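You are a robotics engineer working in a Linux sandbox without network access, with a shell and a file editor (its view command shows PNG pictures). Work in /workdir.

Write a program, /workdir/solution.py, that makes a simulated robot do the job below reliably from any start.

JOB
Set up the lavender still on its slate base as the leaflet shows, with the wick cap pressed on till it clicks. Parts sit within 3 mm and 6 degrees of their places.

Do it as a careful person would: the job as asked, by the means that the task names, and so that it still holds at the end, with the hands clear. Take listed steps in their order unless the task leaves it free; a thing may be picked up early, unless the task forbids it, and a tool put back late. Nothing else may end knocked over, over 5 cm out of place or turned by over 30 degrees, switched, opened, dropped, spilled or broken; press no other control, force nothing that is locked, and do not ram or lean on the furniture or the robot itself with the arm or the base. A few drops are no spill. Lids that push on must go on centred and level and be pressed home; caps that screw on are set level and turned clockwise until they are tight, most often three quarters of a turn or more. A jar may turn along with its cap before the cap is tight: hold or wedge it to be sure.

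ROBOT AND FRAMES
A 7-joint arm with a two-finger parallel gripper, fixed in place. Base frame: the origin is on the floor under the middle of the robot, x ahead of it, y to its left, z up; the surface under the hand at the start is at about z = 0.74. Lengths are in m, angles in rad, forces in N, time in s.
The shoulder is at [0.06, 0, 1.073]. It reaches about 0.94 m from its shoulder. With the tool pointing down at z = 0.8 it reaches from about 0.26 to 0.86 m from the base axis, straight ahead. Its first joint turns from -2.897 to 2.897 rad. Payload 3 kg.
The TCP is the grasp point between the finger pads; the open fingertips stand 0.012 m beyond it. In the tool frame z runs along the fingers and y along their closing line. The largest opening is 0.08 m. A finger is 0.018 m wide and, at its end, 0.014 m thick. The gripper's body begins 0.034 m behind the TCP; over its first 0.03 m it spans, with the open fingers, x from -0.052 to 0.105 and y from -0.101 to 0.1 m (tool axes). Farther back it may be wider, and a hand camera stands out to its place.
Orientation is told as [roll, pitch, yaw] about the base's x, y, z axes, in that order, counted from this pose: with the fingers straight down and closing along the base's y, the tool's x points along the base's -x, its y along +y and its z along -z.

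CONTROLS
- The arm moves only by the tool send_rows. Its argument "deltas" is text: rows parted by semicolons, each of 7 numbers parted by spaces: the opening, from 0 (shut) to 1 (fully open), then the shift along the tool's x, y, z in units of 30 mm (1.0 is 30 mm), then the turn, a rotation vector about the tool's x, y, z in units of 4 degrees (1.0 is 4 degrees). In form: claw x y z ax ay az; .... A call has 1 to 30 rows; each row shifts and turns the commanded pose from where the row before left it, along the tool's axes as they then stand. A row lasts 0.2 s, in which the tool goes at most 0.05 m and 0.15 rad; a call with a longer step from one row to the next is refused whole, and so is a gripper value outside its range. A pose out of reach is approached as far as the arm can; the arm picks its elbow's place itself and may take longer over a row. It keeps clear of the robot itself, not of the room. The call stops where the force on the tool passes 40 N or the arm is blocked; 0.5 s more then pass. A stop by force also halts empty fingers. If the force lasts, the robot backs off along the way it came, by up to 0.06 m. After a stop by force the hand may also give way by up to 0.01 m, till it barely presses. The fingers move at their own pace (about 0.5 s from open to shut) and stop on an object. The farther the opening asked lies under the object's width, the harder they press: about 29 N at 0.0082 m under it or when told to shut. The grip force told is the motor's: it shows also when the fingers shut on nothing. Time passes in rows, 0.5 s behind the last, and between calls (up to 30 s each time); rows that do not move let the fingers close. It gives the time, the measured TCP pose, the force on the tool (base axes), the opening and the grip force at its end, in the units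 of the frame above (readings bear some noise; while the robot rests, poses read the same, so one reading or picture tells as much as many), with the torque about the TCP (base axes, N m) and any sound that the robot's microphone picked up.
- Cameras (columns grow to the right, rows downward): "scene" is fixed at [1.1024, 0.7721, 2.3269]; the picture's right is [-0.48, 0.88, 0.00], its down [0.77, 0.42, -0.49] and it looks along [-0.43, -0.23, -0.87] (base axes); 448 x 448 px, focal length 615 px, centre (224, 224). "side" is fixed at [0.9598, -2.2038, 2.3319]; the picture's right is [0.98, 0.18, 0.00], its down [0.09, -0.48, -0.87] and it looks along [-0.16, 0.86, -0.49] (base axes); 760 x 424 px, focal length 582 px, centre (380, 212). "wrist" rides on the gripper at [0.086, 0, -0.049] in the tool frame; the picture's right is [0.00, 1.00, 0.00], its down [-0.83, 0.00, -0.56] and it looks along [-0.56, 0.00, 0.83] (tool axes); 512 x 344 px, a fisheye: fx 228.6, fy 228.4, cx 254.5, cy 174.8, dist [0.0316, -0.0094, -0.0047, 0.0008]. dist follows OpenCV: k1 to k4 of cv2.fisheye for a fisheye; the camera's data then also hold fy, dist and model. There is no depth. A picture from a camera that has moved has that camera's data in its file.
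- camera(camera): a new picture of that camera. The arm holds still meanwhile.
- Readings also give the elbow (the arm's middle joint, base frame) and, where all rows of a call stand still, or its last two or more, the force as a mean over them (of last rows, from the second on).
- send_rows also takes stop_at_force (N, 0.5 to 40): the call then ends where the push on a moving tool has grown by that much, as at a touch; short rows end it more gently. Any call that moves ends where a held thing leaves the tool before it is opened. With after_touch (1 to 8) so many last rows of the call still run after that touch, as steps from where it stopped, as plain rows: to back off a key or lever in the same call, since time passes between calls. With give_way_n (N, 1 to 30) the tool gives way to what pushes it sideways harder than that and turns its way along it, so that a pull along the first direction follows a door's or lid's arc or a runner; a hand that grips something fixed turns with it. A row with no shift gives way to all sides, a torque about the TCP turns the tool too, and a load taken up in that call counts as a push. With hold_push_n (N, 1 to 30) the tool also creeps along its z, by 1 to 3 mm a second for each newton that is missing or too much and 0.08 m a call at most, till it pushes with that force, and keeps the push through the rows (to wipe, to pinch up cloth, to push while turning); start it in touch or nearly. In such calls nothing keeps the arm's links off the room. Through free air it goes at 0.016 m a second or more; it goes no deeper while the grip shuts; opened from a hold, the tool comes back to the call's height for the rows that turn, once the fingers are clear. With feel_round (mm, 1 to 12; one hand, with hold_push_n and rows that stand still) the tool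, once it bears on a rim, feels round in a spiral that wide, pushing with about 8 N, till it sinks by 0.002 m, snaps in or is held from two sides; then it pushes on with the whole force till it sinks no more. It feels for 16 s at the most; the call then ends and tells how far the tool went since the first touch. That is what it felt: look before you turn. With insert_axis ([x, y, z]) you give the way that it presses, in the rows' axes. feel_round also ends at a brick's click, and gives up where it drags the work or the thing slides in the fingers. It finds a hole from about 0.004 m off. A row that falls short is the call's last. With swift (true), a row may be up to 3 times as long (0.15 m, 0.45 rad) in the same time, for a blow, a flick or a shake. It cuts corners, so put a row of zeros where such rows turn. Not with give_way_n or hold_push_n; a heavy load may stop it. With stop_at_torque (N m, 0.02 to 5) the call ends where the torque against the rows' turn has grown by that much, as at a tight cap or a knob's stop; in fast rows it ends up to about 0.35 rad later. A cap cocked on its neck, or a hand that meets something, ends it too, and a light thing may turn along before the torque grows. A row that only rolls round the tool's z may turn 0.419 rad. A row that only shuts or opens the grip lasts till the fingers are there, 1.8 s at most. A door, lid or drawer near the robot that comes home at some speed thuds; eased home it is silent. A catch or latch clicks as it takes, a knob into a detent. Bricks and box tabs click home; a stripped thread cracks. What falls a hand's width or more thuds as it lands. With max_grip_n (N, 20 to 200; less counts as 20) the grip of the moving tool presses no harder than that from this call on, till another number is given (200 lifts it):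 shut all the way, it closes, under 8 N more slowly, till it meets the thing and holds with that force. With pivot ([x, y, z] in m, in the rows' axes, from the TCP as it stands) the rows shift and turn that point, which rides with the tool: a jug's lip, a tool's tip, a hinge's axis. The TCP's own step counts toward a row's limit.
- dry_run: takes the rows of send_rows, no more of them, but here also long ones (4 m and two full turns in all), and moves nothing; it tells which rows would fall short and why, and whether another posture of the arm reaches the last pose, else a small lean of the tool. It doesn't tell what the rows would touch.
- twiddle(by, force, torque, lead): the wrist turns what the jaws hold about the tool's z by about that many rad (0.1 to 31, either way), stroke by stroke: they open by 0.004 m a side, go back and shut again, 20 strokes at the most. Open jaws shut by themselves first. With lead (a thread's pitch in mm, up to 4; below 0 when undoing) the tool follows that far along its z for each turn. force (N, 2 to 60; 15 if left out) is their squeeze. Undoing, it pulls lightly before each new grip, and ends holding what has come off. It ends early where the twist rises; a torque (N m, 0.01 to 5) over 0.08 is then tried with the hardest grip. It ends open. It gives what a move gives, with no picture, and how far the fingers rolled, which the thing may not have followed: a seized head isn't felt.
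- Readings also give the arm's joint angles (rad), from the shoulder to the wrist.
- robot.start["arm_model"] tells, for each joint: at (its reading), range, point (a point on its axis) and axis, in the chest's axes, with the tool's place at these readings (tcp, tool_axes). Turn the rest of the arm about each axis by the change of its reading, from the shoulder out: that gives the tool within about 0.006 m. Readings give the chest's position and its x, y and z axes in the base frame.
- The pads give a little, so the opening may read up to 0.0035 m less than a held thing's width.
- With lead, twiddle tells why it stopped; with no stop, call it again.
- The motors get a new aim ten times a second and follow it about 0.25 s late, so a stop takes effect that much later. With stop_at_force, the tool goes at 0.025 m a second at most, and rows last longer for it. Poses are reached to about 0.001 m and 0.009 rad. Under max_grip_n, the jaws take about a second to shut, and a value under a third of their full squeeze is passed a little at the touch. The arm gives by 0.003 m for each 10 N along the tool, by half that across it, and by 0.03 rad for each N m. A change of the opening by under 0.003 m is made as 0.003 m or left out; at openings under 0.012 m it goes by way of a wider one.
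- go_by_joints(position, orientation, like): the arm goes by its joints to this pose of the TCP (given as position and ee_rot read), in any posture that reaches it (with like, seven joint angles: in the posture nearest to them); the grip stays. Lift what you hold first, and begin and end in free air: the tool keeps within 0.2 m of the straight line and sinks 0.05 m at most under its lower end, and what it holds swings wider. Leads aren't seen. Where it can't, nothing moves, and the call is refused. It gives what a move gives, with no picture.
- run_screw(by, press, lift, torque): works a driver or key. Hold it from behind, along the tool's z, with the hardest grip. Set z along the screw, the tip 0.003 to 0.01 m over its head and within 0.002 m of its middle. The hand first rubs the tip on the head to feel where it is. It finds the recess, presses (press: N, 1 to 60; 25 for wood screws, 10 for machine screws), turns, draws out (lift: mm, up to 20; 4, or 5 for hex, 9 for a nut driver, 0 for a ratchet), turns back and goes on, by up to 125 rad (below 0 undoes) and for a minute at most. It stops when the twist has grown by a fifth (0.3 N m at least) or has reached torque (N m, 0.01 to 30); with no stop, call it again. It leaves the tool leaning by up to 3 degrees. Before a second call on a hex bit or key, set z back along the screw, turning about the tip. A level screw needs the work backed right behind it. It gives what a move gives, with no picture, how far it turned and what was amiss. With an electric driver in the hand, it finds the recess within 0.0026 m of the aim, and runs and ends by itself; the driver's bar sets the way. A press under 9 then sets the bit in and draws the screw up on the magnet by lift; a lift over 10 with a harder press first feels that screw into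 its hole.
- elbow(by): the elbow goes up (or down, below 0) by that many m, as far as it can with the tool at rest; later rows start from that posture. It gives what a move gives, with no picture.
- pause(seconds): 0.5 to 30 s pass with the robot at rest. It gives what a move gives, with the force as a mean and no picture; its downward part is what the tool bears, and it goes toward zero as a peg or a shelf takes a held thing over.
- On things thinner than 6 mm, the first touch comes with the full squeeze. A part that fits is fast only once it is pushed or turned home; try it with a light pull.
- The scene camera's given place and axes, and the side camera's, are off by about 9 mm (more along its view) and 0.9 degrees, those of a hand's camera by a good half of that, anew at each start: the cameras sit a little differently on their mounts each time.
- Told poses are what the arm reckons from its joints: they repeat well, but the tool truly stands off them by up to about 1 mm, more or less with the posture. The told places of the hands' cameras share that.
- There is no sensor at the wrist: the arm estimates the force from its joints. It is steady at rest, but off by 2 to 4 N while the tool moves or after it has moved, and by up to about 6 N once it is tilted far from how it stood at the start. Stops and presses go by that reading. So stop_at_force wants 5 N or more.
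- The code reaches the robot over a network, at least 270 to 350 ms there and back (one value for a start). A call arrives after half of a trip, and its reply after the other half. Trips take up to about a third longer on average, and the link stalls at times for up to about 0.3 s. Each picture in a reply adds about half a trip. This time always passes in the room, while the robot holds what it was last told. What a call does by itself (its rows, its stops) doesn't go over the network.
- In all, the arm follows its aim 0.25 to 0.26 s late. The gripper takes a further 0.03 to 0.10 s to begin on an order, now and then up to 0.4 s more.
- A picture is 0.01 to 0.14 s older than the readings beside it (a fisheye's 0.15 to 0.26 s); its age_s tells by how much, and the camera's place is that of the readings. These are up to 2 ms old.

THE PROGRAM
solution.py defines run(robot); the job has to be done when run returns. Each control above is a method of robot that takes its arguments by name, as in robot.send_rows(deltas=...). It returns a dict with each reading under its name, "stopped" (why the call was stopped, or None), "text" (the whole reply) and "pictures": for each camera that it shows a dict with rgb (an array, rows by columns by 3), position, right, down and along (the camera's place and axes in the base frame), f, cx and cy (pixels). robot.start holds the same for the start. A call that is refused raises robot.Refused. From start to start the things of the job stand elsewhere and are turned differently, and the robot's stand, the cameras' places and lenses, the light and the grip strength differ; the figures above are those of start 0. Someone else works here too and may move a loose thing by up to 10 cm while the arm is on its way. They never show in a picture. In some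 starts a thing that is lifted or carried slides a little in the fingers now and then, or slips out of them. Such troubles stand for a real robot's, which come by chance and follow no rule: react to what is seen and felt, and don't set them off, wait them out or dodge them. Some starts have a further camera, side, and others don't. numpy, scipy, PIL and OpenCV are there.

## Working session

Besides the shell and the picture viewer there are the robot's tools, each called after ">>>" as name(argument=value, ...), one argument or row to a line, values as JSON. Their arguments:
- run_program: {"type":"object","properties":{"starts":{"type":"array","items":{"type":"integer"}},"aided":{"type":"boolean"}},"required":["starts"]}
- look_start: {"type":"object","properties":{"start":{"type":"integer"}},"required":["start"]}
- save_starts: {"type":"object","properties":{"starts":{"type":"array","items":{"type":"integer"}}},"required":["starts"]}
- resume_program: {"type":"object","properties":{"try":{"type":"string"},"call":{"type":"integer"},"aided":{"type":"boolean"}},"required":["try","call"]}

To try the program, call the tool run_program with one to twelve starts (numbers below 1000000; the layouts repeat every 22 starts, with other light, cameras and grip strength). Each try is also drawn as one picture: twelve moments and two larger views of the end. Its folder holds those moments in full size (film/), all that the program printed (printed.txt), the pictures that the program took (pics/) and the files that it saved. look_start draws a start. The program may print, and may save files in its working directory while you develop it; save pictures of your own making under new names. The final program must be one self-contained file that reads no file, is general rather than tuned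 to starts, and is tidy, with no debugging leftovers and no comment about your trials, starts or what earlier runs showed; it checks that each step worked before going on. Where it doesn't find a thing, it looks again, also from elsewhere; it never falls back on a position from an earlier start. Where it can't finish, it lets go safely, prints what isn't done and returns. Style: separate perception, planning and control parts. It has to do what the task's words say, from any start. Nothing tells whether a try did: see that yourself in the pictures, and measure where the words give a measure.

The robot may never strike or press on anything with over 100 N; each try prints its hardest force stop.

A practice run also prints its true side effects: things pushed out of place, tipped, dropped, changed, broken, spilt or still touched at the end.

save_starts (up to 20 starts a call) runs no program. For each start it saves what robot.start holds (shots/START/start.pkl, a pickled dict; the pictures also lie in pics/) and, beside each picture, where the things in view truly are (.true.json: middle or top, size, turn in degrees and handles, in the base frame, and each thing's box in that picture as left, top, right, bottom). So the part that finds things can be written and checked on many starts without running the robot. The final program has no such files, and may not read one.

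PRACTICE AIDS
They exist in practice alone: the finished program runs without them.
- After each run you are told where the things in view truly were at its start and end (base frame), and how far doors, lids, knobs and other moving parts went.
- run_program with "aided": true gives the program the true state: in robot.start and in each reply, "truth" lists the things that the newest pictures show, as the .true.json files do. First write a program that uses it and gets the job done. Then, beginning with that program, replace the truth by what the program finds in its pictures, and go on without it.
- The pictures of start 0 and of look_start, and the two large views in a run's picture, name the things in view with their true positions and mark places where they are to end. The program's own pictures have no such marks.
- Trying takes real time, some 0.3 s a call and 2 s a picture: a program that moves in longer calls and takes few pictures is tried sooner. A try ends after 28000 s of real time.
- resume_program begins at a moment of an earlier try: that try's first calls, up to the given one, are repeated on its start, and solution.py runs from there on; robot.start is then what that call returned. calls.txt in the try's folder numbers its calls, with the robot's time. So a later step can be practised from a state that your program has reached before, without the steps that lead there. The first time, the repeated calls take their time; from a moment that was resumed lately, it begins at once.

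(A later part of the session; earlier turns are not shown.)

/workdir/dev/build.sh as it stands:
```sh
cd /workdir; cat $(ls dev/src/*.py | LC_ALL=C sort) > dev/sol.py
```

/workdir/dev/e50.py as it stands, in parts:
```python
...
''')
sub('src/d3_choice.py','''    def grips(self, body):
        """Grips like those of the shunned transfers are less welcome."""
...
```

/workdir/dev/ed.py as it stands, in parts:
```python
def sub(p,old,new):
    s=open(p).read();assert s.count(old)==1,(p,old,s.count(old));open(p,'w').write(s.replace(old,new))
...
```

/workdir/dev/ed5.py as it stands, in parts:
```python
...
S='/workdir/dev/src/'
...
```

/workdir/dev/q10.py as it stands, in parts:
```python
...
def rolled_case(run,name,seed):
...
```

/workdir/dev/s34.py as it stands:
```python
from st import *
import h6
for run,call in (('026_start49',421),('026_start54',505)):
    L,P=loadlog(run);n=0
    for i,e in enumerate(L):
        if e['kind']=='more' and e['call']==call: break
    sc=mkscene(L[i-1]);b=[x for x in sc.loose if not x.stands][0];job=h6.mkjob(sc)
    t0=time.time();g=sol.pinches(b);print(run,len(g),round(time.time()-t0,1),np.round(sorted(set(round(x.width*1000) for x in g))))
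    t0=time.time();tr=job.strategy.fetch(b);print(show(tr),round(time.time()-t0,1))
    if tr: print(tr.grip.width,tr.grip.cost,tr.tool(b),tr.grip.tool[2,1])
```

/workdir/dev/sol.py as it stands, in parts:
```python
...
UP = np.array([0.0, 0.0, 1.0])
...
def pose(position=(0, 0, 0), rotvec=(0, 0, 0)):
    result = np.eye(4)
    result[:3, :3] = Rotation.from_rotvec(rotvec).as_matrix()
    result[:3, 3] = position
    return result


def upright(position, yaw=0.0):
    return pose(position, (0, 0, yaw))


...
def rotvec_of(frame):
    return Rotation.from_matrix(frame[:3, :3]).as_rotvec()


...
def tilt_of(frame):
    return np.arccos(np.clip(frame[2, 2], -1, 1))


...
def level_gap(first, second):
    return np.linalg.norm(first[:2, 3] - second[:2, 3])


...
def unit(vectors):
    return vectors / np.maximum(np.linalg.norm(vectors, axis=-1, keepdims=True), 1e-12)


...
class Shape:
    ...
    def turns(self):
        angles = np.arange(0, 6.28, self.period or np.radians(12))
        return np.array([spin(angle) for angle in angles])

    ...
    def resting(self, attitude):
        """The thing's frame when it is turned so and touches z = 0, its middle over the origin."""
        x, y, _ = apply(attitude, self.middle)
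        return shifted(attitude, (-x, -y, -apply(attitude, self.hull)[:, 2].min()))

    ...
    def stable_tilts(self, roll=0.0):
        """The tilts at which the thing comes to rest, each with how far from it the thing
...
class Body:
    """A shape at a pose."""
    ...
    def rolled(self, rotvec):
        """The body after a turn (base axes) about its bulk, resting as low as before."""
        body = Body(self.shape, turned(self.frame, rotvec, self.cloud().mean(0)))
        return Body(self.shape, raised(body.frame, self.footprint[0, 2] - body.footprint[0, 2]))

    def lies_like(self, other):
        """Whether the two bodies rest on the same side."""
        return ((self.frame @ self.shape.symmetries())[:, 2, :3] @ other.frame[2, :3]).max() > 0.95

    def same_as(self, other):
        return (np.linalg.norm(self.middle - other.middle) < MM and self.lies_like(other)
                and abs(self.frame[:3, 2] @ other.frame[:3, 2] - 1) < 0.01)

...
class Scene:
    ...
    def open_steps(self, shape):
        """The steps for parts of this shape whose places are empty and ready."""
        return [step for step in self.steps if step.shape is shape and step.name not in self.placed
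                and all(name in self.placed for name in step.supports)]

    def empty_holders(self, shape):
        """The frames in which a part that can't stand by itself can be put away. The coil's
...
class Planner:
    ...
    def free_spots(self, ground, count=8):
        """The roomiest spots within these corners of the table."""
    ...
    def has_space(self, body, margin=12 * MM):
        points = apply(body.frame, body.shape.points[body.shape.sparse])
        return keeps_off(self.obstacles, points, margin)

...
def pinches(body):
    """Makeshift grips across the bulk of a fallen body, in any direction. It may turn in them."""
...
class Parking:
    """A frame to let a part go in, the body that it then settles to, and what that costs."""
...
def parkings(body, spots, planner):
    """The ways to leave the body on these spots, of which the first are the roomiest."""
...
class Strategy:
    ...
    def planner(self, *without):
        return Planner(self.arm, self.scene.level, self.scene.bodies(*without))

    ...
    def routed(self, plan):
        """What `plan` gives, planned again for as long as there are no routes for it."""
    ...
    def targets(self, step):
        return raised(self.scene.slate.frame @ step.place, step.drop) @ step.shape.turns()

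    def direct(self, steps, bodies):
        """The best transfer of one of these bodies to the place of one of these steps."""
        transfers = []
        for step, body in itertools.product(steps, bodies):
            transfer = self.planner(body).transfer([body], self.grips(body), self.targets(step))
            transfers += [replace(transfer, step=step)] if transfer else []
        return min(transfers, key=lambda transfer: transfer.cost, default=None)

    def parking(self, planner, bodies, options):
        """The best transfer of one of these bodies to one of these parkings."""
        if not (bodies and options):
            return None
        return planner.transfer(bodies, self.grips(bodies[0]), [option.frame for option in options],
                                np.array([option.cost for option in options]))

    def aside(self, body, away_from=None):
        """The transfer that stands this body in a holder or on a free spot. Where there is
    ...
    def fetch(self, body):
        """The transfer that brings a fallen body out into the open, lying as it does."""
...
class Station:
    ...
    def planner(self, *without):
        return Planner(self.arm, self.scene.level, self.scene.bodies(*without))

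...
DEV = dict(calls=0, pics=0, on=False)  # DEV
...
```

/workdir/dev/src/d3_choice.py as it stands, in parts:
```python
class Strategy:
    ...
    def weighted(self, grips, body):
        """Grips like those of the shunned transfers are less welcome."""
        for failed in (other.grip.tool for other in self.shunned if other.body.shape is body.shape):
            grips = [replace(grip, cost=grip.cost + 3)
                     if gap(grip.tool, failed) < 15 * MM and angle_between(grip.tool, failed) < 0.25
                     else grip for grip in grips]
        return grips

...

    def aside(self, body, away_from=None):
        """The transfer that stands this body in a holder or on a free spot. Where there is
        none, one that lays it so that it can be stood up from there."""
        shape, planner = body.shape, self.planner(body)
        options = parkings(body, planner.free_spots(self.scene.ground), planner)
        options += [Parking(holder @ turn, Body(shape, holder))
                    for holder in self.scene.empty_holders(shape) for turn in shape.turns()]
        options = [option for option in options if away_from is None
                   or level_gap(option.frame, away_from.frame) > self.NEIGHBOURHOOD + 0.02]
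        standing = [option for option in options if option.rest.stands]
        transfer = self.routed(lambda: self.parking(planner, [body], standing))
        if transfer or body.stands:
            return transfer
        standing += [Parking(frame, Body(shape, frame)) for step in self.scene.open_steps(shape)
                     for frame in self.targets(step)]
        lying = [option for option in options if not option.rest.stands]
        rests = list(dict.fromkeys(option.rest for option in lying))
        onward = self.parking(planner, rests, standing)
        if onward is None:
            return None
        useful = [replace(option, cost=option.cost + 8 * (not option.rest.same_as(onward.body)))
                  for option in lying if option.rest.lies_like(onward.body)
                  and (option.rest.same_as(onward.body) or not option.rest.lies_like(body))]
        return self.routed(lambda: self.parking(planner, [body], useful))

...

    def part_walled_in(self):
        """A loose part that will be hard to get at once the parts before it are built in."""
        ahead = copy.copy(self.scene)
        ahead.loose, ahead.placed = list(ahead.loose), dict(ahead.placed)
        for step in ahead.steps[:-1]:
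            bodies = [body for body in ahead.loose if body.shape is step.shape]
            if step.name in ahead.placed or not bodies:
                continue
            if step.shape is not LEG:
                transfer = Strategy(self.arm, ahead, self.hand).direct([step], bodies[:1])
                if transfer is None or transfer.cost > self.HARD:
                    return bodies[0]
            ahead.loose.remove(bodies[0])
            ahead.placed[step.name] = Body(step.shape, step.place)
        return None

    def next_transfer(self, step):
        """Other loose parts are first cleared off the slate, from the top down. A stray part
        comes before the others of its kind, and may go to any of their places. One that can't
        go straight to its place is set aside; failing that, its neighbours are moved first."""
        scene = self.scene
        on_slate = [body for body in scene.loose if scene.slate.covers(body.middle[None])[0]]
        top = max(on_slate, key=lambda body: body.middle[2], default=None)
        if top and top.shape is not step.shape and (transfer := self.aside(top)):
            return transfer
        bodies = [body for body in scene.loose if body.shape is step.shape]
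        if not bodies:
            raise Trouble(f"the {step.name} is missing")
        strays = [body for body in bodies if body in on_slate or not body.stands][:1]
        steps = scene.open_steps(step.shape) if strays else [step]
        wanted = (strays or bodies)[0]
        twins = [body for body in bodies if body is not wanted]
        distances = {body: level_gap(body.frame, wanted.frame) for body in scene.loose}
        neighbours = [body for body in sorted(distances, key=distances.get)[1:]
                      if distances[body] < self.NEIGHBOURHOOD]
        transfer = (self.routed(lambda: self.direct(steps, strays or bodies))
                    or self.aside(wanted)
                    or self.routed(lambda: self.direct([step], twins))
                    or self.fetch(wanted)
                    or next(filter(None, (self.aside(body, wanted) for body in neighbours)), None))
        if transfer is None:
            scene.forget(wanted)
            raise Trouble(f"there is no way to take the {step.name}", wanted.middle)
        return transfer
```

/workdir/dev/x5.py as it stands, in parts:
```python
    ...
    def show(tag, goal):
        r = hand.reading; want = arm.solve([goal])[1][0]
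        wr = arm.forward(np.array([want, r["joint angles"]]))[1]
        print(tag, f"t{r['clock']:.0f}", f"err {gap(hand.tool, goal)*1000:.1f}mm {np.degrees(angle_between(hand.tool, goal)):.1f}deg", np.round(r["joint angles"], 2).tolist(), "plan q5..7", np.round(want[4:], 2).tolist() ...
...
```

```bash
cd /workdir/dev; cat > q11.py <<'EOF'
from q10 import *
for run,name in (('012_start6','burner'),('010_start3','wick cap'),('012_start3','wick cap')):
    sc,job,step,b=rolled_case(run,name,1);S=job.strategy;print(run,name,[(round(np.degrees(a)),round(m,2)) for a,m in b.shape.stable_tilts(0.0)],flush=True)
    for k in range(3):
        d=S.routed(lambda:S.direct([step],[b]));a=d or S.aside(b);f=a or S.fetch(b)
        print('  ','direct' if d else 'aside' if a else 'fetch',show(f),len(S.shunned),flush=True)
        if f is None or f.step: break
        sc.loose.remove(b);fr=f.target;t=tilt_of(fr);sh=b.shape
        rest=min([x for x,_ in sh.stable_tilts(0.0)],key=lambda x:abs(x-t)*(0.7 if x==0 else 1))
        b=Body(sh,fr).rolled((rest-t)*unit(np.cross(UP,fr[:3,2])));sc.loose.append(b);print('     rests',round(np.degrees(tilt_of(b.frame))))
EOF
nohup nice -n 19 python q11.py > /tmp/q11.txt 2>&1 &
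python mkresume.py 030_start58 255 'job.undone = lambda: [s for s in sc.steps[:9] if s.name not in sc.finished]'
```

```text
round at 255 leg 3
```

>>> resume_program(
  try="030_start58",
  call=255,
  aided=true,
)

```text
start 58: the program ran to its end; ended at 1276 s after 271 calls; force stops 1, the hardest at 40 N; side effects: none; picture: runs/031_start58/film.png
truly, at the start (base frame, m): slate base middle [0.437, 0.458, 0.751], turned -49.0 degrees; iron leg middle [0.084, 0.571, 0.785], turned -47.0 degrees; iron leg middle [0.111, 0.541, 0.785], turned -47.0 degrees; iron leg middle [0.138, 0.512, 0.785], turned -47.0 degrees; iron leg middle [0.116, 0.6, 0.785], turned -47.0 degrees; iron leg middle [0.143, 0.571, 0.785], turned -47.0 degrees; iron leg middle [0.17, 0.542, 0.785], turned -47.0 degrees; trivet ring middle [0.25, 0.6, 0.747], turned -49.0 degrees; trivet ring middle [0.044, 0.811, 0.747], turned 104.0 degrees; spirit burner middle [0.268, 0.309, 0.755], turned 96.0 degrees; small beaker middle [0.329, 0.387, 0.761], turned -30.0 degrees; copper boiler middle [0.626, 0.298, 0.777], turned 61.0 degrees; copper column middle [0.465, 0.242, 0.766], turned -101.0 degrees; lavender cartridge middle [0.362, 0.296, 0.753], turned -71.0 degrees; onion head middle [0.536, 0.134, 0.77], turned -35.0 degrees; cooling bucket middle [0.678, 0.006, 0.775], turned -46.0 degrees
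truly, at the end (base frame, m): slate base middle [0.437, 0.458, 0.751], turned -49.0 degrees; iron leg middle [0.495, 0.357, 0.783], turned -76.0 degrees; iron leg middle [0.521, 0.436, 0.783], turned -178.0 degrees; iron leg middle [0.44, 0.419, 0.783], turned -124.0 degrees; iron leg middle [0.344, 0.528, 0.783], turned -85.0 degrees; iron leg middle [0.425, 0.544, 0.783], turned -71.0 degrees; iron leg middle [0.398, 0.465, 0.783], turned -55.0 degrees; trivet ring middle [0.25, 0.6, 0.747], turned -49.0 degrees; trivet ring middle [0.044, 0.811, 0.747], turned 104.0 degrees; spirit burner middle [0.389, 0.513, 0.773], turned 95.0 degrees; small beaker middle [0.485, 0.404, 0.779], turned -42.0 degrees; copper boiler middle [0.626, 0.298, 0.777], turned 61.0 degrees; copper column middle [0.465, 0.242, 0.766], turned -101.0 degrees; lavender cartridge middle [0.362, 0.296, 0.753], turned -71.0 degrees; onion head middle [0.536, 0.134, 0.77], turned -35.0 degrees; cooling bucket middle [0.678, 0.006, 0.775], turned -46.0 degrees
At the leg 3: a part slipped out of the fingers.
At the leg 3: a part slipped out of the fingers.
At the leg 3: a part slipped out of the fingers.
[]
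```

```bash
cat /tmp/q11.txt; cd /workdir/runs/031_start58; grep -v '^   [cp]' log.txt | grep -E "^(trouble|stray|look|shut|load|sunk|measure)" | cut -c1-200 | head -12
```

```text
012_start6 burner [(0, np.float64(0.99)), (90, np.float64(0.33)), (145, np.float64(0.16)), (180, np.float64(0.45))]
   fetch BURNER to=None cost=1.6 take=[292.0, 367.0, 779.0] lean 12 set=[340.0, 440.0, 779.0] lean -0 tilt 90->90 0
     rests 90
   fetch BURNER to=None cost=0.6 take=[340.0, 440.0, 779.0] lean 0 set=[340.0, 440.0, 779.0] lean 0 tilt 90->90 0
     rests 90
   fetch BURNER to=None cost=0.6 take=[340.0, 440.0, 779.0] lean 0 set=[340.0, 440.0, 779.0] lean 0 tilt 90->90 0
     rests 90
010_start3 wick cap [(0, np.float64(0.91)), (90, np.float64(0.44)), (138, np.float64(0.4)), (180, np.float64(0.17))]
   fetch CAP to=None cost=1.6 take=[558.0, 448.0, 765.0] lean 0 set=[559.0, 180.0, 765.0] lean -0 tilt 90->90 0
     rests 90
   fetch CAP to=None cost=1.3 take=[560.0, 180.0, 765.0] lean 0 set=[580.0, 100.0, 765.0] lean 0 tilt 90->90 0
     rests 90
   fetch CAP to=None cost=1.3 take=[580.0, 101.0, 765.0] lean 0 set=[580.0, 101.0, 765.0] lean 0 tilt 90->90 0
     rests 90
012_start3 wick cap [(0, np.float64(0.91)), (90, np.float64(0.44)), (138, np.float64(0.4)), (180, np.float64(0.17))]
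   fetch CAP to=None cost=2.5 take=[574.0, 435.0, 765.0] lean -12 set=[558.0, 179.0, 765.0] lean 0 tilt 90->90 0
/workdir/dev/st.py:15: RuntimeWarning: invalid value encountered in arccos
  lean=lambda T:np.degrees(np.arccos(-T[2,2]))*np.sign(T[2,0])
     rests 90
   fetch CAP to=None cost=1.7 take=[559.0, 179.0, 765.0] lean nan set=[580.0, 101.0, 765.0] lean 0 tilt 90->90 0
     rests 90
   fetch CAP to=None cost=1.6 take=[582.0, 103.0, 765.0] lean 0 set=[636.0, 160.0, 765.0] lean 0 tilt 90->90 0
     rests 90
look [leg 3] body=[105.1, 567.6, 750.0]/[0.0, 0.0, 0.0] was=[107.8, 573.3, 750.0]/[0.0, 0.0, 0.0] quality=0.365 grip=[0.0, 0.0, 55.0]/[0.0, 180.0, 0.0] cost=0.0735 to=leg 3
shut [leg 3] held=[-0.7, 0.1, 55.2]/[-0.2, 179.7, -0.1] shown=0.388
trouble [leg 3] what=a part slipped out of the fingers tool=[105.2, 566.9, 865.6]/[155.8, -90.0, 0.5]
stray [leg 3] shape=LEG body=[-53.4, 583.5, 748.0]/[-52.4, 78.5, 52.4] quality=0.696 close=0.653 middle=[105.2, 566.9, 865.6]
stray [leg 3] shape=LEG body=[-53.4, 583.5, 748.0]/[-52.4, 78.5, 52.4] quality=0.696 close=0.405 middle=[105.2, 566.9, 865.6]
stray [leg 3] shape=LEG body=[-53.6, 583.5, 748.0]/[-52.2, 78.6, 52.2] quality=0.708 close=0.708 middle=[-39.6, 616.7, 748.0]
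look [leg 3] body=[112.8, 536.7, 755.5]/[12.4, 17.6, 3.6] was=[113.1, 536.9, 755.5]/[12.4, 17.6, 3.5] quality=0.562 grip=[2.1, 0.0, 49.6]/[-0.0, -160.0, -0.0] cost=2.56 to=leg 4
shut [leg 3] held=[-15.0, -0.4, 47.9]/[-0.3, 159.9, 0.0] shown=0.643
load [leg 3] held=[-15.0, 0.0, 47.9]/[-0.3, 159.9, 0.0] kept=0.756 merit=0.756 slid=[-0.3, -0.0, -0.2]/[0.3, -0.2, 0.4] most=0.477
sunk [leg 3] proud=0.514 miss=[0.3, 0.3, 0.5]
measure [leg 3] off=[-0.2, 1.1, -0.0]/[0.0, -0.0, 120.0] shown=0.919 misfit=0.361
look [leg 3] body=[-53.5, 582.7, 748.0]/[-52.2, 78.6, 52.2] was=[-53.6, 583.5, 748.0]/[-52.2, 78.6, 52.2] quality=0.616 grip=[9.4, 0.0, 58.4]/[-0.0, -110.0, -0.0] cost=8.14 to=leg 3
```

```bash
cd /workdir/dev; cat > q12.py <<'EOF'
from q10 import *
for run,name in (('012_start6','burner'),('010_start3','wick cap')):
    sc,job,step,b=rolled_case(run,name,1);S=job.strategy;sh=b.shape;pl=S.planner(b)
    spots=pl.free_spots(sc.ground);opts=sol.parkings(b,spots,pl)
    st_=[o for o in opts if o.rest.stands];ly=[o for o in opts if not o.rest.stands];rests=list(dict.fromkeys(o.rest for o in ly))
    st_+=[sol.Parking(f,Body(sh,f)) for s in sc.open_steps(sh) for f in S.targets(s)]
    print(run,name,len(spots),len(st_),len(ly),len(rests),flush=True)
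    t0=time.time();on=S.parking(pl,rests,st_);print('  onward',show(on),round(time.time()-t0),flush=True)
    f=S.fetch(b);sc.loose.remove(b);b=Body(sh,f.target);sc.loose.append(b)
    if on:
        useful=[o for o in ly if o.rest.lies_like(on.body) and (o.rest.same_as(on.body) or not o.rest.lies_like(b))]
        print('  useful',len(useful),on.body.lies_like(b),show(S.parking(S.planner(b),[b],useful)),flush=True)
EOF
timeout 400 python q12.py 2>&1 | grep -v -i warn
```

```text
012_start6 burner 8 1182 576 192
  onward BURNER to=None cost=9.4 take=[114.0, 660.0, 770.0] lean 45 set=[505.0, 277.0, 772.0] lean -21 tilt 90->24 6
  useful 6 True None
010_start3 wick cap 8 1182 960 192
  onward CAP to=None cost=9.9 take=[565.0, 177.0, 762.0] lean 45 set=[389.0, 519.0, 799.0] lean -45 tilt 90->0 4
  useful 10 True None
```

```bash
cd /workdir/dev; cat > e55.py <<'EOF'
from ed import *
s=open('src/d3_choice.py').read()
a=s.index('    def aside(');b=s.index('    def part_walled_in')
new='''    def ways_to_leave(self, planner, body):
        shape = body.shape
        return parkings(body, planner.free_spots(self.scene.ground), planner) + [
            Parking(holder @ turn, Body(shape, holder))
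            for holder in self.scene.empty_holders(shape) for turn in shape.turns()]

    def uprighting(self, planner, rests, options):
        """The best transfer from one of these rests into a place of the part, or into one of
        these parkings in which it stands."""
        places = [Parking(frame, Body(rest.shape, frame)) for rest in rests[:1]
                  for step in self.scene.open_steps(rest.shape) for frame in self.targets(step)]
        return self.parking(planner, rests, [way for way in options if way.rest.stands] + places)

    def aside(self, body, away_from=None):
        """The transfer that stands this body in a holder or on a free spot. Where there is
        none, one that lays it so that it can be stood up from there."""
        planner = self.planner(body)
        options = [option for option in self.ways_to_leave(planner, body) if away_from is None
                   or level_gap(option.frame, away_from.frame) > self.NEIGHBOURHOOD + 0.02]
        standing = [option for option in options if option.rest.stands]
        transfer = self.routed(lambda: self.parking(planner, [body], standing))
        if transfer or body.stands:
            return transfer
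        lying = [option for option in options if not option.rest.stands]
        onward = self.uprighting(planner, list(dict.fromkeys(way.rest for way in lying)), options)
        if onward is None:
            return None
        useful = [replace(option, cost=option.cost + 8 * (not option.rest.same_as(onward.body)))
                  for option in lying if option.rest.lies_like(onward.body)
                  and (option.rest.same_as(onward.body) or not option.rest.lies_like(body))]
        return self.routed(lambda: self.parking(planner, [body], useful))

    def fetch(self, body):
        """The transfer that brings a fallen body out into the open, lying as it does; if
        possible to where it can be stood up."""
        planner, lying = self.planner(body), body.shape.resting(pose(rotvec=rotvec_of(body.frame)))
        rests = [Body(body.shape, upright(spot, yaw) @ lying)
                 for spot in planner.free_spots(self.scene.ground)
                 for yaw in np.radians(range(0, 360, 30))]
        rests = [rest for rest in rests if planner.has_space(rest)]
        if body.stands or not rests:
            return None
        onward = self.uprighting(planner, rests, self.ways_to_leave(planner, body))
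        frames = [rest.frame for rest in rests]
        costs = np.array([4.0 * bool(onward and rest is not onward.body) for rest in rests])
        return self.routed(
            lambda: planner.transfer([body], self.weighted(pinches(body), body), frames, costs))

'''
open('src/d3_choice.py','w').write(s[:a]+new+s[b:])
sub('src/d3_choice.py','''        go straight to its place is set aside; failing that, its neighbours are moved first."""''','''        go straight to its place is set aside or fetched out; failing that, its neighbours are
        moved first."""''')
EOF
python e55.py; sh build.sh; (timeout 500 python q11.py 2>&1 | grep -v -i -E "warn|lean=lambda" > /tmp/q11.txt &) ; timeout 500 python s34.py | grep -E "to="; sleep 100; cat /tmp/q11.txt
```

```text
HEAD to=None cost=0.7 take=[679.0, 402.0, 780.0] lean 0 set=[640.0, 172.0, 780.0] lean -0 tilt 122->122 5.4
CARTRIDGE to=None cost=5.0 take=[760.0, 378.0, 773.0] lean -24 set=[399.0, 320.0, 774.0] lean nan tilt 90->90 22.7
012_start6 burner [(0, np.float64(0.99)), (90, np.float64(0.33)), (145, np.float64(0.16)), (180, np.float64(0.45))]
   fetch BURNER to=None cost=3.5 take=[297.0, 361.0, 779.0] lean 12 set=[120.0, 660.0, 779.0] lean 0 tilt 90->90 0
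     rests 90
   aside BURNER to=None cost=9.3 take=[121.0, 662.0, 770.0] lean -25 set=[112.0, 660.0, 768.0] lean 41 tilt 90->24 0
     rests 0
   direct BURNER to=burner cost=1.1 take=[119.0, 660.0, 761.0] lean -0 set=[421.0, 555.0, 779.0] lean 0 tilt 0->0 0
010_start3 wick cap [(0, np.float64(0.91)), (90, np.float64(0.44)), (138, np.float64(0.4)), (180, np.float64(0.17))]
   fetch CAP to=None cost=3.2 take=[560.0, 450.0, 764.0] lean 4 set=[559.0, 180.0, 765.0] lean 15 tilt 90->90 0
     rests 90
   direct CAP to=wick cap cost=9.7 take=[565.0, 176.0, 762.0] lean 45 set=[389.0, 519.0, 799.0] lean -45 tilt 90->0 0
012_start3 wick cap [(0, np.float64(0.91)), (90, np.float64(0.44)), (138, np.float64(0.4)), (180, np.float64(0.17))]
   fetch CAP to=None cost=6.3 take=[574.0, 435.0, 765.0] lean 12 set=[701.0, 219.0, 765.0] lean -0 tilt 90->90 0
     rests 90
   aside CAP to=None cost=12.6 take=[699.0, 221.0, 762.0] lean 25 set=[100.0, 606.0, 765.0] lean -25 tilt 90->40 0
     rests 0
   direct CAP to=wick cap cost=2.2 take=[100.0, 602.0, 756.0] lean -0 set=[381.0, 516.0, 796.0] lean 0 tilt 0->0 0/workdir/dev/st.py:15: RuntimeWarning: invalid value encountered in arccos
  lean=lambda T:np.degrees(np.arccos(-T[2,2]))*np.sign(T[2,0])
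```

```bash
cd /workdir; cp -r dev/src dev/src_v10; grep -v "# DEV" dev/sol.py > solution.py; wc -l solution.py; python -m pyflakes solution.py 2>&1 | head; python -m pycodestyle --max-line-length=100 solution.py 2>&1 | head; awk 'length>100{print FILENAME": "FNR": "length}' solution.py; grep -n -i -E "dev_|DEV|open\(|pickle|truth|aided|trial|earlier run|start [0-9]|print\(" solution.py; python - <<'EOF'
import ast,re,collections
s=open('solution.py').read();t=ast.parse(s);lines=s.split('\n')
for n in t.body:
    if isinstance(n,(ast.FunctionDef,ast.ClassDef)):
        i=min([n.lineno]+[d.lineno for d in n.decorator_list])-2
        while lines[i].startswith('#'): i-=1
        if not(lines[i]=='' and (lines[i-1]=='' and lines[i-2]!='' or lines[i-1].startswith('#'))): print('blank before',n.name,n.lineno)
        j=n.end_lineno
        if j+2<len(lines) and not(lines[j]=='' and lines[j+1]=='' and lines[j+2]!=''): print('blank after',n.name,j)
w=collections.Counter(re.findall(r'[A-Za-z_]\w*',s))
names=[n.name for n in ast.walk(t) if isinstance(n,(ast.FunctionDef,ast.ClassDef))]+[x.id for n in ast.walk(t) if isinstance(n,ast.Assign) for tg in n.targets for x in ast.walk(tg) if isinstance(x,ast.Name)]+[a.asname or a.name for n in t.body if isinstance(n,(ast.Import,ast.ImportFrom)) for a in n.names]
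print('unused',sorted({n for n in names if w[n]<2}))
print([i+1 for i,l in enumerate(lines) if l!=l.rstrip()])
EOF
grep -n "^ *#" solution.py | grep -v "=====" | cut -c1-120
```

```text
2670 solution.py
python3.13: No module named pyflakes
python3.13: No module named pycodestyle
389:    def footprint(self):
2648:                print(f"At the {name}: {trouble}.")
2668:            print(f"Stopped: {trouble}.")
2670:    print(f"Not done: {', '.join(undone)}." if undone else "The still is set up.")
blank after cup 425
blank before bends 427
blank after Scene 1395
unused []
[]
39:# Geometry
128:# Models of the things (tables in mm, from the middle of each thing's foot)
488:# How high over the table the things stand that are laid out in a holder.
491:# The hand, in the tool's frame; a finger's y counts from its pad.
512:# Perception
692:# Brightness, red over green and green over blue (logarithms, counted from the table top's)
693:# of each colour: their usual values and their spreads.
705:# Qualities of a fit: enough to search no further, to go by, to keep believing in a thing,
706:# to look closer.
956:# The least share of its outline that a picture shows of a part that sits in its place.
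1398:# Planning
1403:# How deep a holder may be, and how far over the mouth of its seat a load is brought.
1744:# Where a part that has fallen over can be held.
2043:# Control
2218:# The job
2225:    # Azimuth (degrees) and distance from the shoulder.
2229:    # Over a spot: drawn in by, twist, pitch.
2233:    # Where a stop is hard to reach: higher by, leaning outward by, drawn in by.
2350:    # ---- Taking a part -------------------------------------------------------------------
2396:    # ---- Setting it down -----------------------------------------------------------------
2487:    # ---- Finishing and checking a step ---------------------------------------------------
```

```bash
cd /workdir; sed -n 422,429p solution.py | cat -A | cut -c1-60; sed -n 1393,1399p solution.py | cut -c1-60; cat > dev/final.sh <<'EOF'
cd /workdir/dev && sh build.sh && grep -v "# DEV" sol.py | python -c "
import re,sys
s=sys.stdin.read()
s=re.sub(r'\n+(?=def bends)','\n\n\n',s)
s=re.sub(r'\n{4,}','\n\n\n',s)
s=re.sub(r'(?<=[^\n=])\n{1,2}(?=# ={20})',lambda m:'\n\n\n',s) if False else s
s=re.sub(r'\n+(# ={20,}\n# Planning)',r'\n\n\n\1',s)
sys.stdout.write(s.rstrip()+'\n')" > /workdir/solution.py
EOF
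sh dev/final.sh; sed -n 423,429p solution.py | cut -c1-60; sed -n 1394,1401p solution.py | cut -c1-60; python -c "import solution; print(solution.run)"; rm -rf __pycache__; cp solution.py dev/final_v1.py; md5sum solution.py
```

```text
$
$
def cup(inner, outer, low, floor, high):$
    return [(0, low), (outer, low), (outer, high), (inner, h
$
def bends(corners, radius):$
    """A path through these corners with each one rounded of
    corners = np.array(corners, float)$
            if quality > SURE:
                self.accept(body)
        return not self.missing()

# ==========================================================
# Planning
# ==========================================================

def cup(inner, outer, low, floor, high):
    return [(0, low), (outer, low), (outer, high), (inner, h


def bends(corners, radius):
    """A path through these corners with each one rounded of
            if quality > SURE:
                self.accept(body)
        return not self.missing()


# ==========================================================
# Planning
# ==========================================================
<function run at 0x7f69f25ea2a0>
e0a4c2c2b4da225eb94e6163a3aa2d5a  solution.py
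```

>>> run_program(
  starts=[20,21,66,67,68,69,70,71],
)

```text
start 20: the program ran to its end; ended at 1077 s after 506 calls; force stops 0; side effects: none; picture: runs/032_start20/film.png
truly, at the start (base frame, m): slate base middle [0.505, 0.545, 0.751], turned -47.0 degrees; iron leg middle [0.191, 0.574, 0.785], turned -37.0 degrees; iron leg middle [0.223, 0.549, 0.785], turned -37.0 degrees; iron leg middle [0.255, 0.525, 0.785], turned -37.0 degrees; iron leg middle [0.218, 0.609, 0.785], turned -37.0 degrees; iron leg middle [0.25, 0.585, 0.785], turned -37.0 degrees; iron leg middle [0.282, 0.56, 0.785], turned -37.0 degrees; trivet ring middle [0.318, 0.677, 0.747], turned -48.0 degrees; trivet ring middle [0.17, 0.74, 0.747], turned -72.0 degrees; spirit burner middle [0.355, 0.462, 0.755], turned -163.0 degrees; small beaker middle [0.668, 0.621, 0.761], turned -165.0 degrees; copper boiler middle [0.737, 0.421, 0.777], turned -48.0 degrees; copper column middle [0.653, 0.3, 0.766], turned -9.0 degrees; lavender cartridge middle [0.519, 0.357, 0.753], turned 1.0 degrees; onion head middle [0.537, 0.22, 0.77], turned 65.0 degrees; cooling bucket middle [0.718, 0.137, 0.775], turned -36.0 degrees
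truly, at the end (base frame, m): slate base middle [0.505, 0.545, 0.751], turned -47.0 degrees; trivet ring middle [0.459, 0.601, 0.815], turned -47.0 degrees; trivet ring middle [0.556, 0.489, 0.815], turned -167.0 degrees; copper boiler middle [0.455, 0.598, 0.851], turned -23.0 degrees; copper column middle [0.455, 0.598, 0.905], turned 16.0 degrees; onion head middle [0.456, 0.598, 0.952], turned 102.0 degrees; cooling bucket middle [0.556, 0.492, 0.849], turned 1.0 degrees; cooling coil middle [0.556, 0.492, 0.869], turned -47.0 degrees; swan neck pipe middle [0.506, 0.545, 0.953], turned -47.0 degrees
At the beaker: a part slipped out of the fingers.
At the drop ring: a part slipped out of the fingers.
The still is set up.

start 21: the program ran to its end; ended at 934 s after 445 calls; force stops 0; side effects: none; picture: runs/032_start21/film.png
truly, at the start (base frame, m): slate base middle [0.532, 0.516, 0.751], turned -153.0 degrees; iron leg middle [0.118, 0.459, 0.785], turned -45.0 degrees; iron leg middle [0.147, 0.431, 0.785], turned -45.0 degrees; iron leg middle [0.175, 0.403, 0.785], turned -45.0 degrees; iron leg middle [0.149, 0.491, 0.785], turned -45.0 degrees; iron leg middle [0.178, 0.463, 0.785], turned -45.0 degrees; iron leg middle [0.206, 0.435, 0.785], turned -45.0 degrees; trivet ring middle [0.268, 0.511, 0.747], turned -41.0 degrees; trivet ring middle [0.089, 0.641, 0.747], turned -54.0 degrees; spirit burner middle [0.318, 0.339, 0.755], turned -102.0 degrees; small beaker middle [0.647, 0.139, 0.761], turned -172.0 degrees; copper boiler middle [0.549, 0.193, 0.777], turned -53.0 degrees; copper column middle [0.408, 0.299, 0.766], turned -98.0 degrees; lavender cartridge middle [0.325, 0.212, 0.753], turned 60.0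 degrees; onion head middle [0.468, 0.104, 0.77], turned 65.0 degrees; cooling bucket middle [0.65, -0.098, 0.775], turned -157.0 degrees
truly, at the end (base frame, m): slate base middle [0.532, 0.516, 0.751], turned -153.0 degrees; iron leg middle [0.493, 0.523, 0.783], turned -103.0 degrees; iron leg middle [0.618, 0.505, 0.783], turned -79.0 degrees; iron leg middle [0.624, 0.588, 0.783], turned 90.0 degrees; iron leg middle [0.549, 0.551, 0.783], turned -65.0 degrees; trivet ring middle [0.469, 0.487, 0.815], turned -34.0 degrees; trivet ring middle [0.599, 0.545, 0.815], turned -154.0 degrees; small beaker middle [0.468, 0.483, 0.779], turned -133.0 degrees; copper boiler middle [0.598, 0.548, 0.851], turned -26.0 degrees; copper column middle [0.598, 0.548, 0.905], turned -95.0 degrees; onion head middle [0.598, 0.547, 0.952], turned -15.0 degrees; cooling bucket middle [0.469, 0.483, 0.849], turned -95.0 degrees; cooling coil middle [0.467, 0.483, 0.869], turned -153.0 degrees; swan neck pipe middle [0.533, 0.515, 0.953], turned -154.0 degrees
The still is set up.

start 66: the program ran to its end; ended at 883 s after 430 calls; force stops 0; side effects: none; picture: runs/032_start66/film.png
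truly, at the start (base frame, m): slate base middle [0.445, 0.446, 0.751], turned -45.0 degrees; iron leg middle [0.066, 0.529, 0.785], turned -40.0 degrees; iron leg middle [0.097, 0.503, 0.785], turned -40.0 degrees; iron leg middle [0.128, 0.478, 0.785], turned -40.0 degrees; iron leg middle [0.094, 0.563, 0.785], turned -40.0 degrees; iron leg middle [0.156, 0.512, 0.785], turned -40.0 degrees; trivet ring middle [0.57, 0.557, 0.747], turned -56.0 degrees; trivet ring middle [0.166, 0.676, 0.747], turned -53.0 degrees; spirit burner middle [0.347, 0.274, 0.755], turned -140.0 degrees; small beaker middle [0.275, 0.413, 0.761], turned -58.0 degrees; copper boiler middle [0.595, 0.241, 0.777], turned -44.0 degrees; copper column middle [0.443, 0.265, 0.766], turned -130.0 degrees; lavender cartridge middle [0.382, 0.338, 0.753], turned -99.0 degrees; onion head middle [0.773, 0.175, 0.77], turned -69.0 degrees; cooling bucket middle [0.562, 0.043, 0.775], turned 105.0 degrees; cooling coil middle [0.716, 0.305, 0.783], turned 25.0 degrees
truly, at the end (base frame, m): slate base middle [0.445, 0.446, 0.751], turned -45.0 degrees; trivet ring middle [0.499, 0.397, 0.815], turned -44.0 degrees; trivet ring middle [0.397, 0.5, 0.815], turned -45.0 degrees; copper boiler middle [0.395, 0.497, 0.851], turned -17.0 degrees; copper column middle [0.394, 0.497, 0.905], turned -104.0 degrees; onion head middle [0.394, 0.496, 0.952], turned -29.0 degrees; cooling bucket middle [0.497, 0.395, 0.849], turned 142.0 degrees; cooling coil middle [0.497, 0.394, 0.869], turned -44.0 degrees; swan neck pipe middle [0.445, 0.446, 0.953], turned -45.0 degrees
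The still is set up.

start 67: the program ran to its end; ended at 3973 s after 1380 calls; force stops 0; side effects: none; picture: runs/032_start67/film.png
truly, at the start (base frame, m): slate base middle [0.401, 0.514, 0.751], turned 99.0 degrees; iron leg middle [0.023, 0.532, 0.785], turned -30.0 degrees; iron leg middle [0.058, 0.512, 0.785], turned -30.0 degrees; iron leg middle [0.092, 0.492, 0.785], turned -30.0 degrees; iron leg middle [0.045, 0.57, 0.785], turned -30.0 degrees; iron leg middle [0.079, 0.55, 0.785], turned -30.0 degrees; iron leg middle [0.114, 0.53, 0.785], turned -30.0 degrees; trivet ring middle [-0.094, 0.654, 0.747], turned -132.0 degrees; trivet ring middle [0.055, 0.827, 0.747], turned 115.0 degrees; spirit burner middle [0.196, 0.639, 0.755], turned -35.0 degrees; small beaker middle [0.586, 0.413, 0.761], turned 46.0 degrees; copper boiler middle [0.515, 0.232, 0.777], turned -100.0 degrees; copper column middle [0.338, 0.259, 0.766], turned 64.0 degrees; lavender cartridge middle [0.248, 0.369, 0.753], turned 165.0 degrees; onion head middle [0.404, 0.113, 0.77], turned 109.0 degrees; cooling bucket middle [0.594, 0.001, 0.775], turned 176.0 degrees
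truly, at the end (base frame, m): slate base middle [0.401, 0.514, 0.751], turned 99.0 degrees; iron leg middle [0.443, 0.405, 0.783], turned -70.0 degrees; iron leg middle [0.43, 0.488, 0.783], turned -26.0 degrees; trivet ring middle [0.416, 0.441, 0.815], turned -141.0 degrees; trivet ring middle [0.385, 0.585, 0.815], turned 99.0 degrees; spirit burner middle [0.411, 0.442, 0.773], turned -55.0 degrees; copper boiler middle [0.414, 0.444, 0.851], turned -73.0 degrees; copper column middle [0.415, 0.444, 0.905], turned 67.0 degrees; onion head middle [0.603, 0.181, 0.77], turned 99.0 degrees; cooling bucket middle [0.387, 0.584, 0.849], turned -118.0 degrees; swan neck pipe middle [0.35, 0.422, 0.757], turned -95.0 degrees; leaflet middle [0.854, 0.397, 0.873], turned -54.0 degrees
At the drop ring: a part slipped out of the fingers.
At the drop ring: there is no clear route.
At the boiler: the boiler may sit badly.
At the boiler: the boiler may sit badly.
At the coil: a part slipped out of the fingers.
At the coil: the coil may sit badly.
At the cartridge: the fingertips didn't meet the part where it should be.
At the pipe: the pipe won't go in.
At the coil: a part isn't where it was.
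At the bucket: the fingers didn't get hold of a part.
At the bucket: the fingers didn't get hold of a part.
At the bucket: the fingers didn't get hold of a part.
Stopped: the drop ring has been tried often enough.
Not done: drop ring, bucket, coil, head, pipe.

start 68: the program ran to its end; ended at 1478 s after 618 calls; force stops 0; side effects: still column on the floor; picture: runs/032_start68/film.png
truly, at the start (base frame, m): slate base middle [0.498, 0.524, 0.751], turned 135.0 degrees; iron leg middle [0.113, 0.5, 0.785], turned -47.0 degrees; iron leg middle [0.14, 0.471, 0.785], turned -47.0 degrees; iron leg middle [0.167, 0.441, 0.785], turned -47.0 degrees; iron leg middle [0.145, 0.53, 0.785], turned -47.0 degrees; iron leg middle [0.172, 0.501, 0.785], turned -47.0 degrees; iron leg middle [0.2, 0.471, 0.785], turned -47.0 degrees; trivet ring middle [0.234, 0.637, 0.747], turned -57.0 degrees; trivet ring middle [0.082, 0.762, 0.747], turned -152.0 degrees; spirit burner middle [0.387, 0.174, 0.755], turned 110.0 degrees; small beaker middle [0.523, 0.281, 0.761], turned -23.0 degrees; copper boiler middle [0.701, 0.353, 0.777], turned 163.0 degrees; copper column middle [0.474, 0.217, 0.766], turned 44.0 degrees; lavender cartridge middle [0.349, 0.473, 0.753], turned -66.0 degrees; onion head middle [0.533, 0.059, 0.77], turned -35.0 degrees; cooling bucket middle [0.665, 0.023, 0.775], turned 134.0 degrees
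truly, at the end (base frame, m): slate base middle [0.498, 0.524, 0.751], turned 135.0 degrees; iron leg middle [0.413, 0.541, 0.783], turned -57.0 degrees; trivet ring middle [0.553, 0.472, 0.815], turned -105.0 degrees; trivet ring middle [0.446, 0.572, 0.815], turned 135.0 degrees; spirit burner middle [0.55, 0.473, 0.773], turned 124.0 degrees; small beaker middle [0.447, 0.576, 0.779], turned 4.0 degrees; copper boiler middle [0.55, 0.473, 0.851], turned 178.0 degrees; lavender cartridge middle [0.349, 0.473, 0.753], turned -66.0 degrees; onion head middle [0.539, 0.051, 0.77], turned -30.0 degrees; cooling bucket middle [0.447, 0.576, 0.849], turned -178.0 degrees; cooling coil middle [0.795, 0.197, 0.783], turned 95.0 degrees; swan neck pipe middle [0.356, 0.794, 0.807], turned -75.0 degrees; wick cap middle [0.55, 0.473, 0.793], turned 137.0 degrees
At the column: a part slipped out of the fingers.
At the column: a part slipped out of the fingers.
At the column: the column is missing.
At the column: the column is missing.
At the column: the column is missing.
Stopped: the column has been tried often enough.
Not done: column, coil, cartridge, head, pipe.

start 69: the program ran to its end; ended at 1318 s after 597 calls; force stops 0; side effects: none; picture: runs/032_start69/film.png
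truly, at the start (base frame, m): slate base middle [0.429, 0.462, 0.751], turned -48.0 degrees; iron leg middle [0.128, 0.525, 0.785], turned -46.0 degrees; iron leg middle [0.156, 0.496, 0.785], turned -46.0 degrees; iron leg middle [0.184, 0.467, 0.785], turned -46.0 degrees; iron leg middle [0.16, 0.556, 0.785], turned -46.0 degrees; iron leg middle [0.188, 0.527, 0.785], turned -46.0 degrees; iron leg middle [0.215, 0.498, 0.785], turned -46.0 degrees; trivet ring middle [0.229, 0.648, 0.747], turned -42.0 degrees; trivet ring middle [0.023, 0.658, 0.747], turned -162.0 degrees; spirit burner middle [0.536, 0.624, 0.755], turned -99.0 degrees; small beaker middle [0.482, 0.584, 0.761], turned 55.0 degrees; copper boiler middle [0.593, 0.291, 0.777], turned 151.0 degrees; copper column middle [0.373, 0.316, 0.766], turned -149.0 degrees; lavender cartridge middle [0.661, 0.411, 0.753], turned -177.0 degrees; onion head middle [0.492, 0.125, 0.77], turned -79.0 degrees; cooling bucket middle [0.682, 0.031, 0.775], turned -144.0 degrees
truly, at the end (base frame, m): slate base middle [0.429, 0.462, 0.751], turned -48.0 degrees; iron leg middle [0.432, 0.423, 0.783], turned -70.0 degrees; iron leg middle [0.335, 0.531, 0.783], turned -58.0 degrees; trivet ring middle [0.479, 0.405, 0.815], turned -168.0 degrees; trivet ring middle [0.382, 0.512, 0.815], turned -167.0 degrees; spirit burner middle [0.38, 0.516, 0.773], turned -111.0 degrees; small beaker middle [0.478, 0.409, 0.779], turned 44.0 degrees; copper boiler middle [0.38, 0.516, 0.851], turned 175.0 degrees; copper column middle [0.38, 0.515, 0.905], turned -137.0 degrees; lavender cartridge middle [0.379, 0.517, 0.906], turned -153.0 degrees; onion head middle [0.38, 0.516, 0.952], turned -53.0 degrees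; cooling bucket middle [0.478, 0.41, 0.849], turned -92.0 degrees; cooling coil middle [0.479, 0.408, 0.869], turned -47.0 degrees; swan neck pipe middle [0.43, 0.462, 0.953], turned -48.0 degrees; wick cap middle [0.38, 0.516, 0.793], turned 137.0 degrees
At the leg 1: a part slipped out of the fingers.
At the leg 6: a part slipped out of the fingers.
At the bucket: the fingers didn't get hold of a part.
At the bucket: a part slipped out of the fingers.
The still is set up.

start 70: the program ran to its end; ended at 925 s after 446 calls; force stops 0; side effects: none; picture: runs/032_start70/film.png
truly, at the start (base frame, m): slate base middle [0.448, 0.446, 0.751], turned -37.0 degrees; iron leg middle [0.148, 0.549, 0.785], turned -51.0 degrees; iron leg middle [0.173, 0.518, 0.785], turned -51.0 degrees; iron leg middle [0.198, 0.487, 0.785], turned -51.0 degrees; iron leg middle [0.183, 0.577, 0.785], turned -51.0 degrees; iron leg middle [0.207, 0.545, 0.785], turned -51.0 degrees; iron leg middle [0.232, 0.514, 0.785], turned -51.0 degrees; trivet ring middle [0.283, 0.632, 0.747], turned -49.0 degrees; trivet ring middle [0.042, 0.708, 0.747], turned 42.0 degrees; spirit burner middle [0.136, 0.654, 0.755], turned 5.0 degrees; small beaker middle [0.554, 0.584, 0.761], turned -33.0 degrees; copper boiler middle [0.626, 0.286, 0.777], turned -45.0 degrees; copper column middle [0.499, 0.197, 0.766], turned 156.0 degrees; lavender cartridge middle [0.363, 0.336, 0.753], turned -71.0 degrees; onion head middle [0.688, 0.457, 0.77], turned 37.0 degrees; cooling bucket middle [0.685, 0.094, 0.775], turned 82.0 degrees
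truly, at the end (base frame, m): slate base middle [0.448, 0.446, 0.751], turned -37.0 degrees; iron leg middle [0.342, 0.495, 0.783], turned -87.0 degrees; iron leg middle [0.458, 0.408, 0.783], turned -64.0 degrees; iron leg middle [0.526, 0.357, 0.783], turned -89.0 degrees; iron leg middle [0.418, 0.527, 0.783], turned -76.0 degrees; iron leg middle [0.409, 0.445, 0.783], turned -87.0 degrees; iron leg middle [0.534, 0.441, 0.783], turned -63.0 degrees; trivet ring middle [0.393, 0.492, 0.815], turned -36.0 degrees; trivet ring middle [0.509, 0.405, 0.815], turned -36.0 degrees; spirit burner middle [0.391, 0.49, 0.773], turned -20.0 degrees; small beaker middle [0.507, 0.404, 0.779], turned -46.0 degrees; copper boiler middle [0.39, 0.488, 0.851], turned -21.0 degrees; copper column middle [0.39, 0.488, 0.905], turned -168.0 degrees; lavender cartridge middle [0.391, 0.489, 0.906], turned -57.0 degrees; onion head middle [0.39, 0.488, 0.952], turned 61.0 degrees; cooling bucket middle [0.506, 0.404, 0.849], turned 120.0 degrees
The still is set up.

start 71: the program ran to its end; ended at 902 s after 450 calls; force stops 0; side effects: none; picture: runs/032_start71/film.png
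truly, at the start (base frame, m): slate base middle [0.527, 0.532, 0.751], turned -51.0 degrees; iron leg middle [0.168, 0.579, 0.785], turned -31.0 degrees; iron leg middle [0.203, 0.559, 0.785], turned -31.0 degrees; iron leg middle [0.237, 0.538, 0.785], turned -31.0 degrees; iron leg middle [0.191, 0.617, 0.785], turned -31.0 degrees; iron leg middle [0.225, 0.596, 0.785], turned -31.0 degrees; iron leg middle [0.26, 0.576, 0.785], turned -31.0 degrees; trivet ring middle [0.301, 0.706, 0.747], turned -53.0 degrees; trivet ring middle [0.164, 0.84, 0.747], turned 114.0 degrees; spirit burner middle [0.372, 0.5, 0.755], turned -166.0 degrees; small beaker middle [0.592, 0.672, 0.761], turned 62.0 degrees; copper boiler middle [0.768, 0.427, 0.777], turned -109.0 degrees; copper column middle [0.457, 0.404, 0.766], turned -124.0 degrees; lavender cartridge middle [0.497, 0.297, 0.753], turned 46.0 degrees; onion head middle [0.647, 0.326, 0.77], turned 37.0 degrees; cooling bucket middle [0.69, 0.111, 0.775], turned 145.0 degrees
truly, at the end (base frame, m): slate base middle [0.527, 0.532, 0.751], turned -51.0 degrees; iron leg middle [0.519, 0.618, 0.783], turned -59.0 degrees; iron leg middle [0.528, 0.492, 0.783], turned -58.0 degrees; iron leg middle [0.58, 0.428, 0.783], turned -58.0 degrees; iron leg middle [0.49, 0.541, 0.783], turned -58.0 degrees; iron leg middle [0.437, 0.606, 0.783], turned -47.0 degrees; iron leg middle [0.61, 0.505, 0.783], turned -58.0 degrees; trivet ring middle [0.485, 0.591, 0.815], turned -51.0 degrees; trivet ring middle [0.569, 0.477, 0.815], turned 69.0 degrees; spirit burner middle [0.482, 0.588, 0.773], turned -169.0 degrees; small beaker middle [0.574, 0.475, 0.779], turned 0.0 degrees; copper boiler middle [0.482, 0.589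, 0.851], turned -89.0 degrees; copper column middle [0.481, 0.589, 0.905], turned -115.0 degrees; lavender cartridge middle [0.481, 0.588, 0.906], turned 69.0 degrees; onion head middle [0.482, 0.589, 0.952], turned 59.0 degrees; cooling bucket middle [0.574, 0.475, 0.849], turned 178.0 degrees
The still is set up.
```

```bash
cd /workdir/runs/032_start67; ls . film | head -30; ls pics | wc -l; ls pics | head -4; head -3 calls.txt | cut -c1-200; cat pics/$(ls pics | grep json | sed -n 20p) | head -c 900
```

```text
.:
calls.txt
film
film.png
pics
printed.txt
solution.py

film:
00_0s.png
01_64s.png
02_194s.png
03_307s.png
04_601s.png
05_968s.png
06_1329s.png
07_1671s.png
08_2299s.png
09_2859s.png
10_3722s.png
11_3973s.png
702
000_scene.json
000_scene.png
000_side.json
000_side.png
1 1.0 s send_rows
2 6.7 s send_rows
3 7.1 s camera
{"position": [0.127, 0.5864, 0.8677], "right": [-0.59, 0.8074, -0.0004], "down": [0.6666, 0.4873, 0.564], "along": [0.4556, 0.3325, -0.8258], "f": 228.6, "cx": 254.5, "cy": 174.8, "fy": 228.4, "dist": [0.0316, -0.0094, -0.0047, 0.0008], "model": "fisheye", "age_s": 0.179}
```

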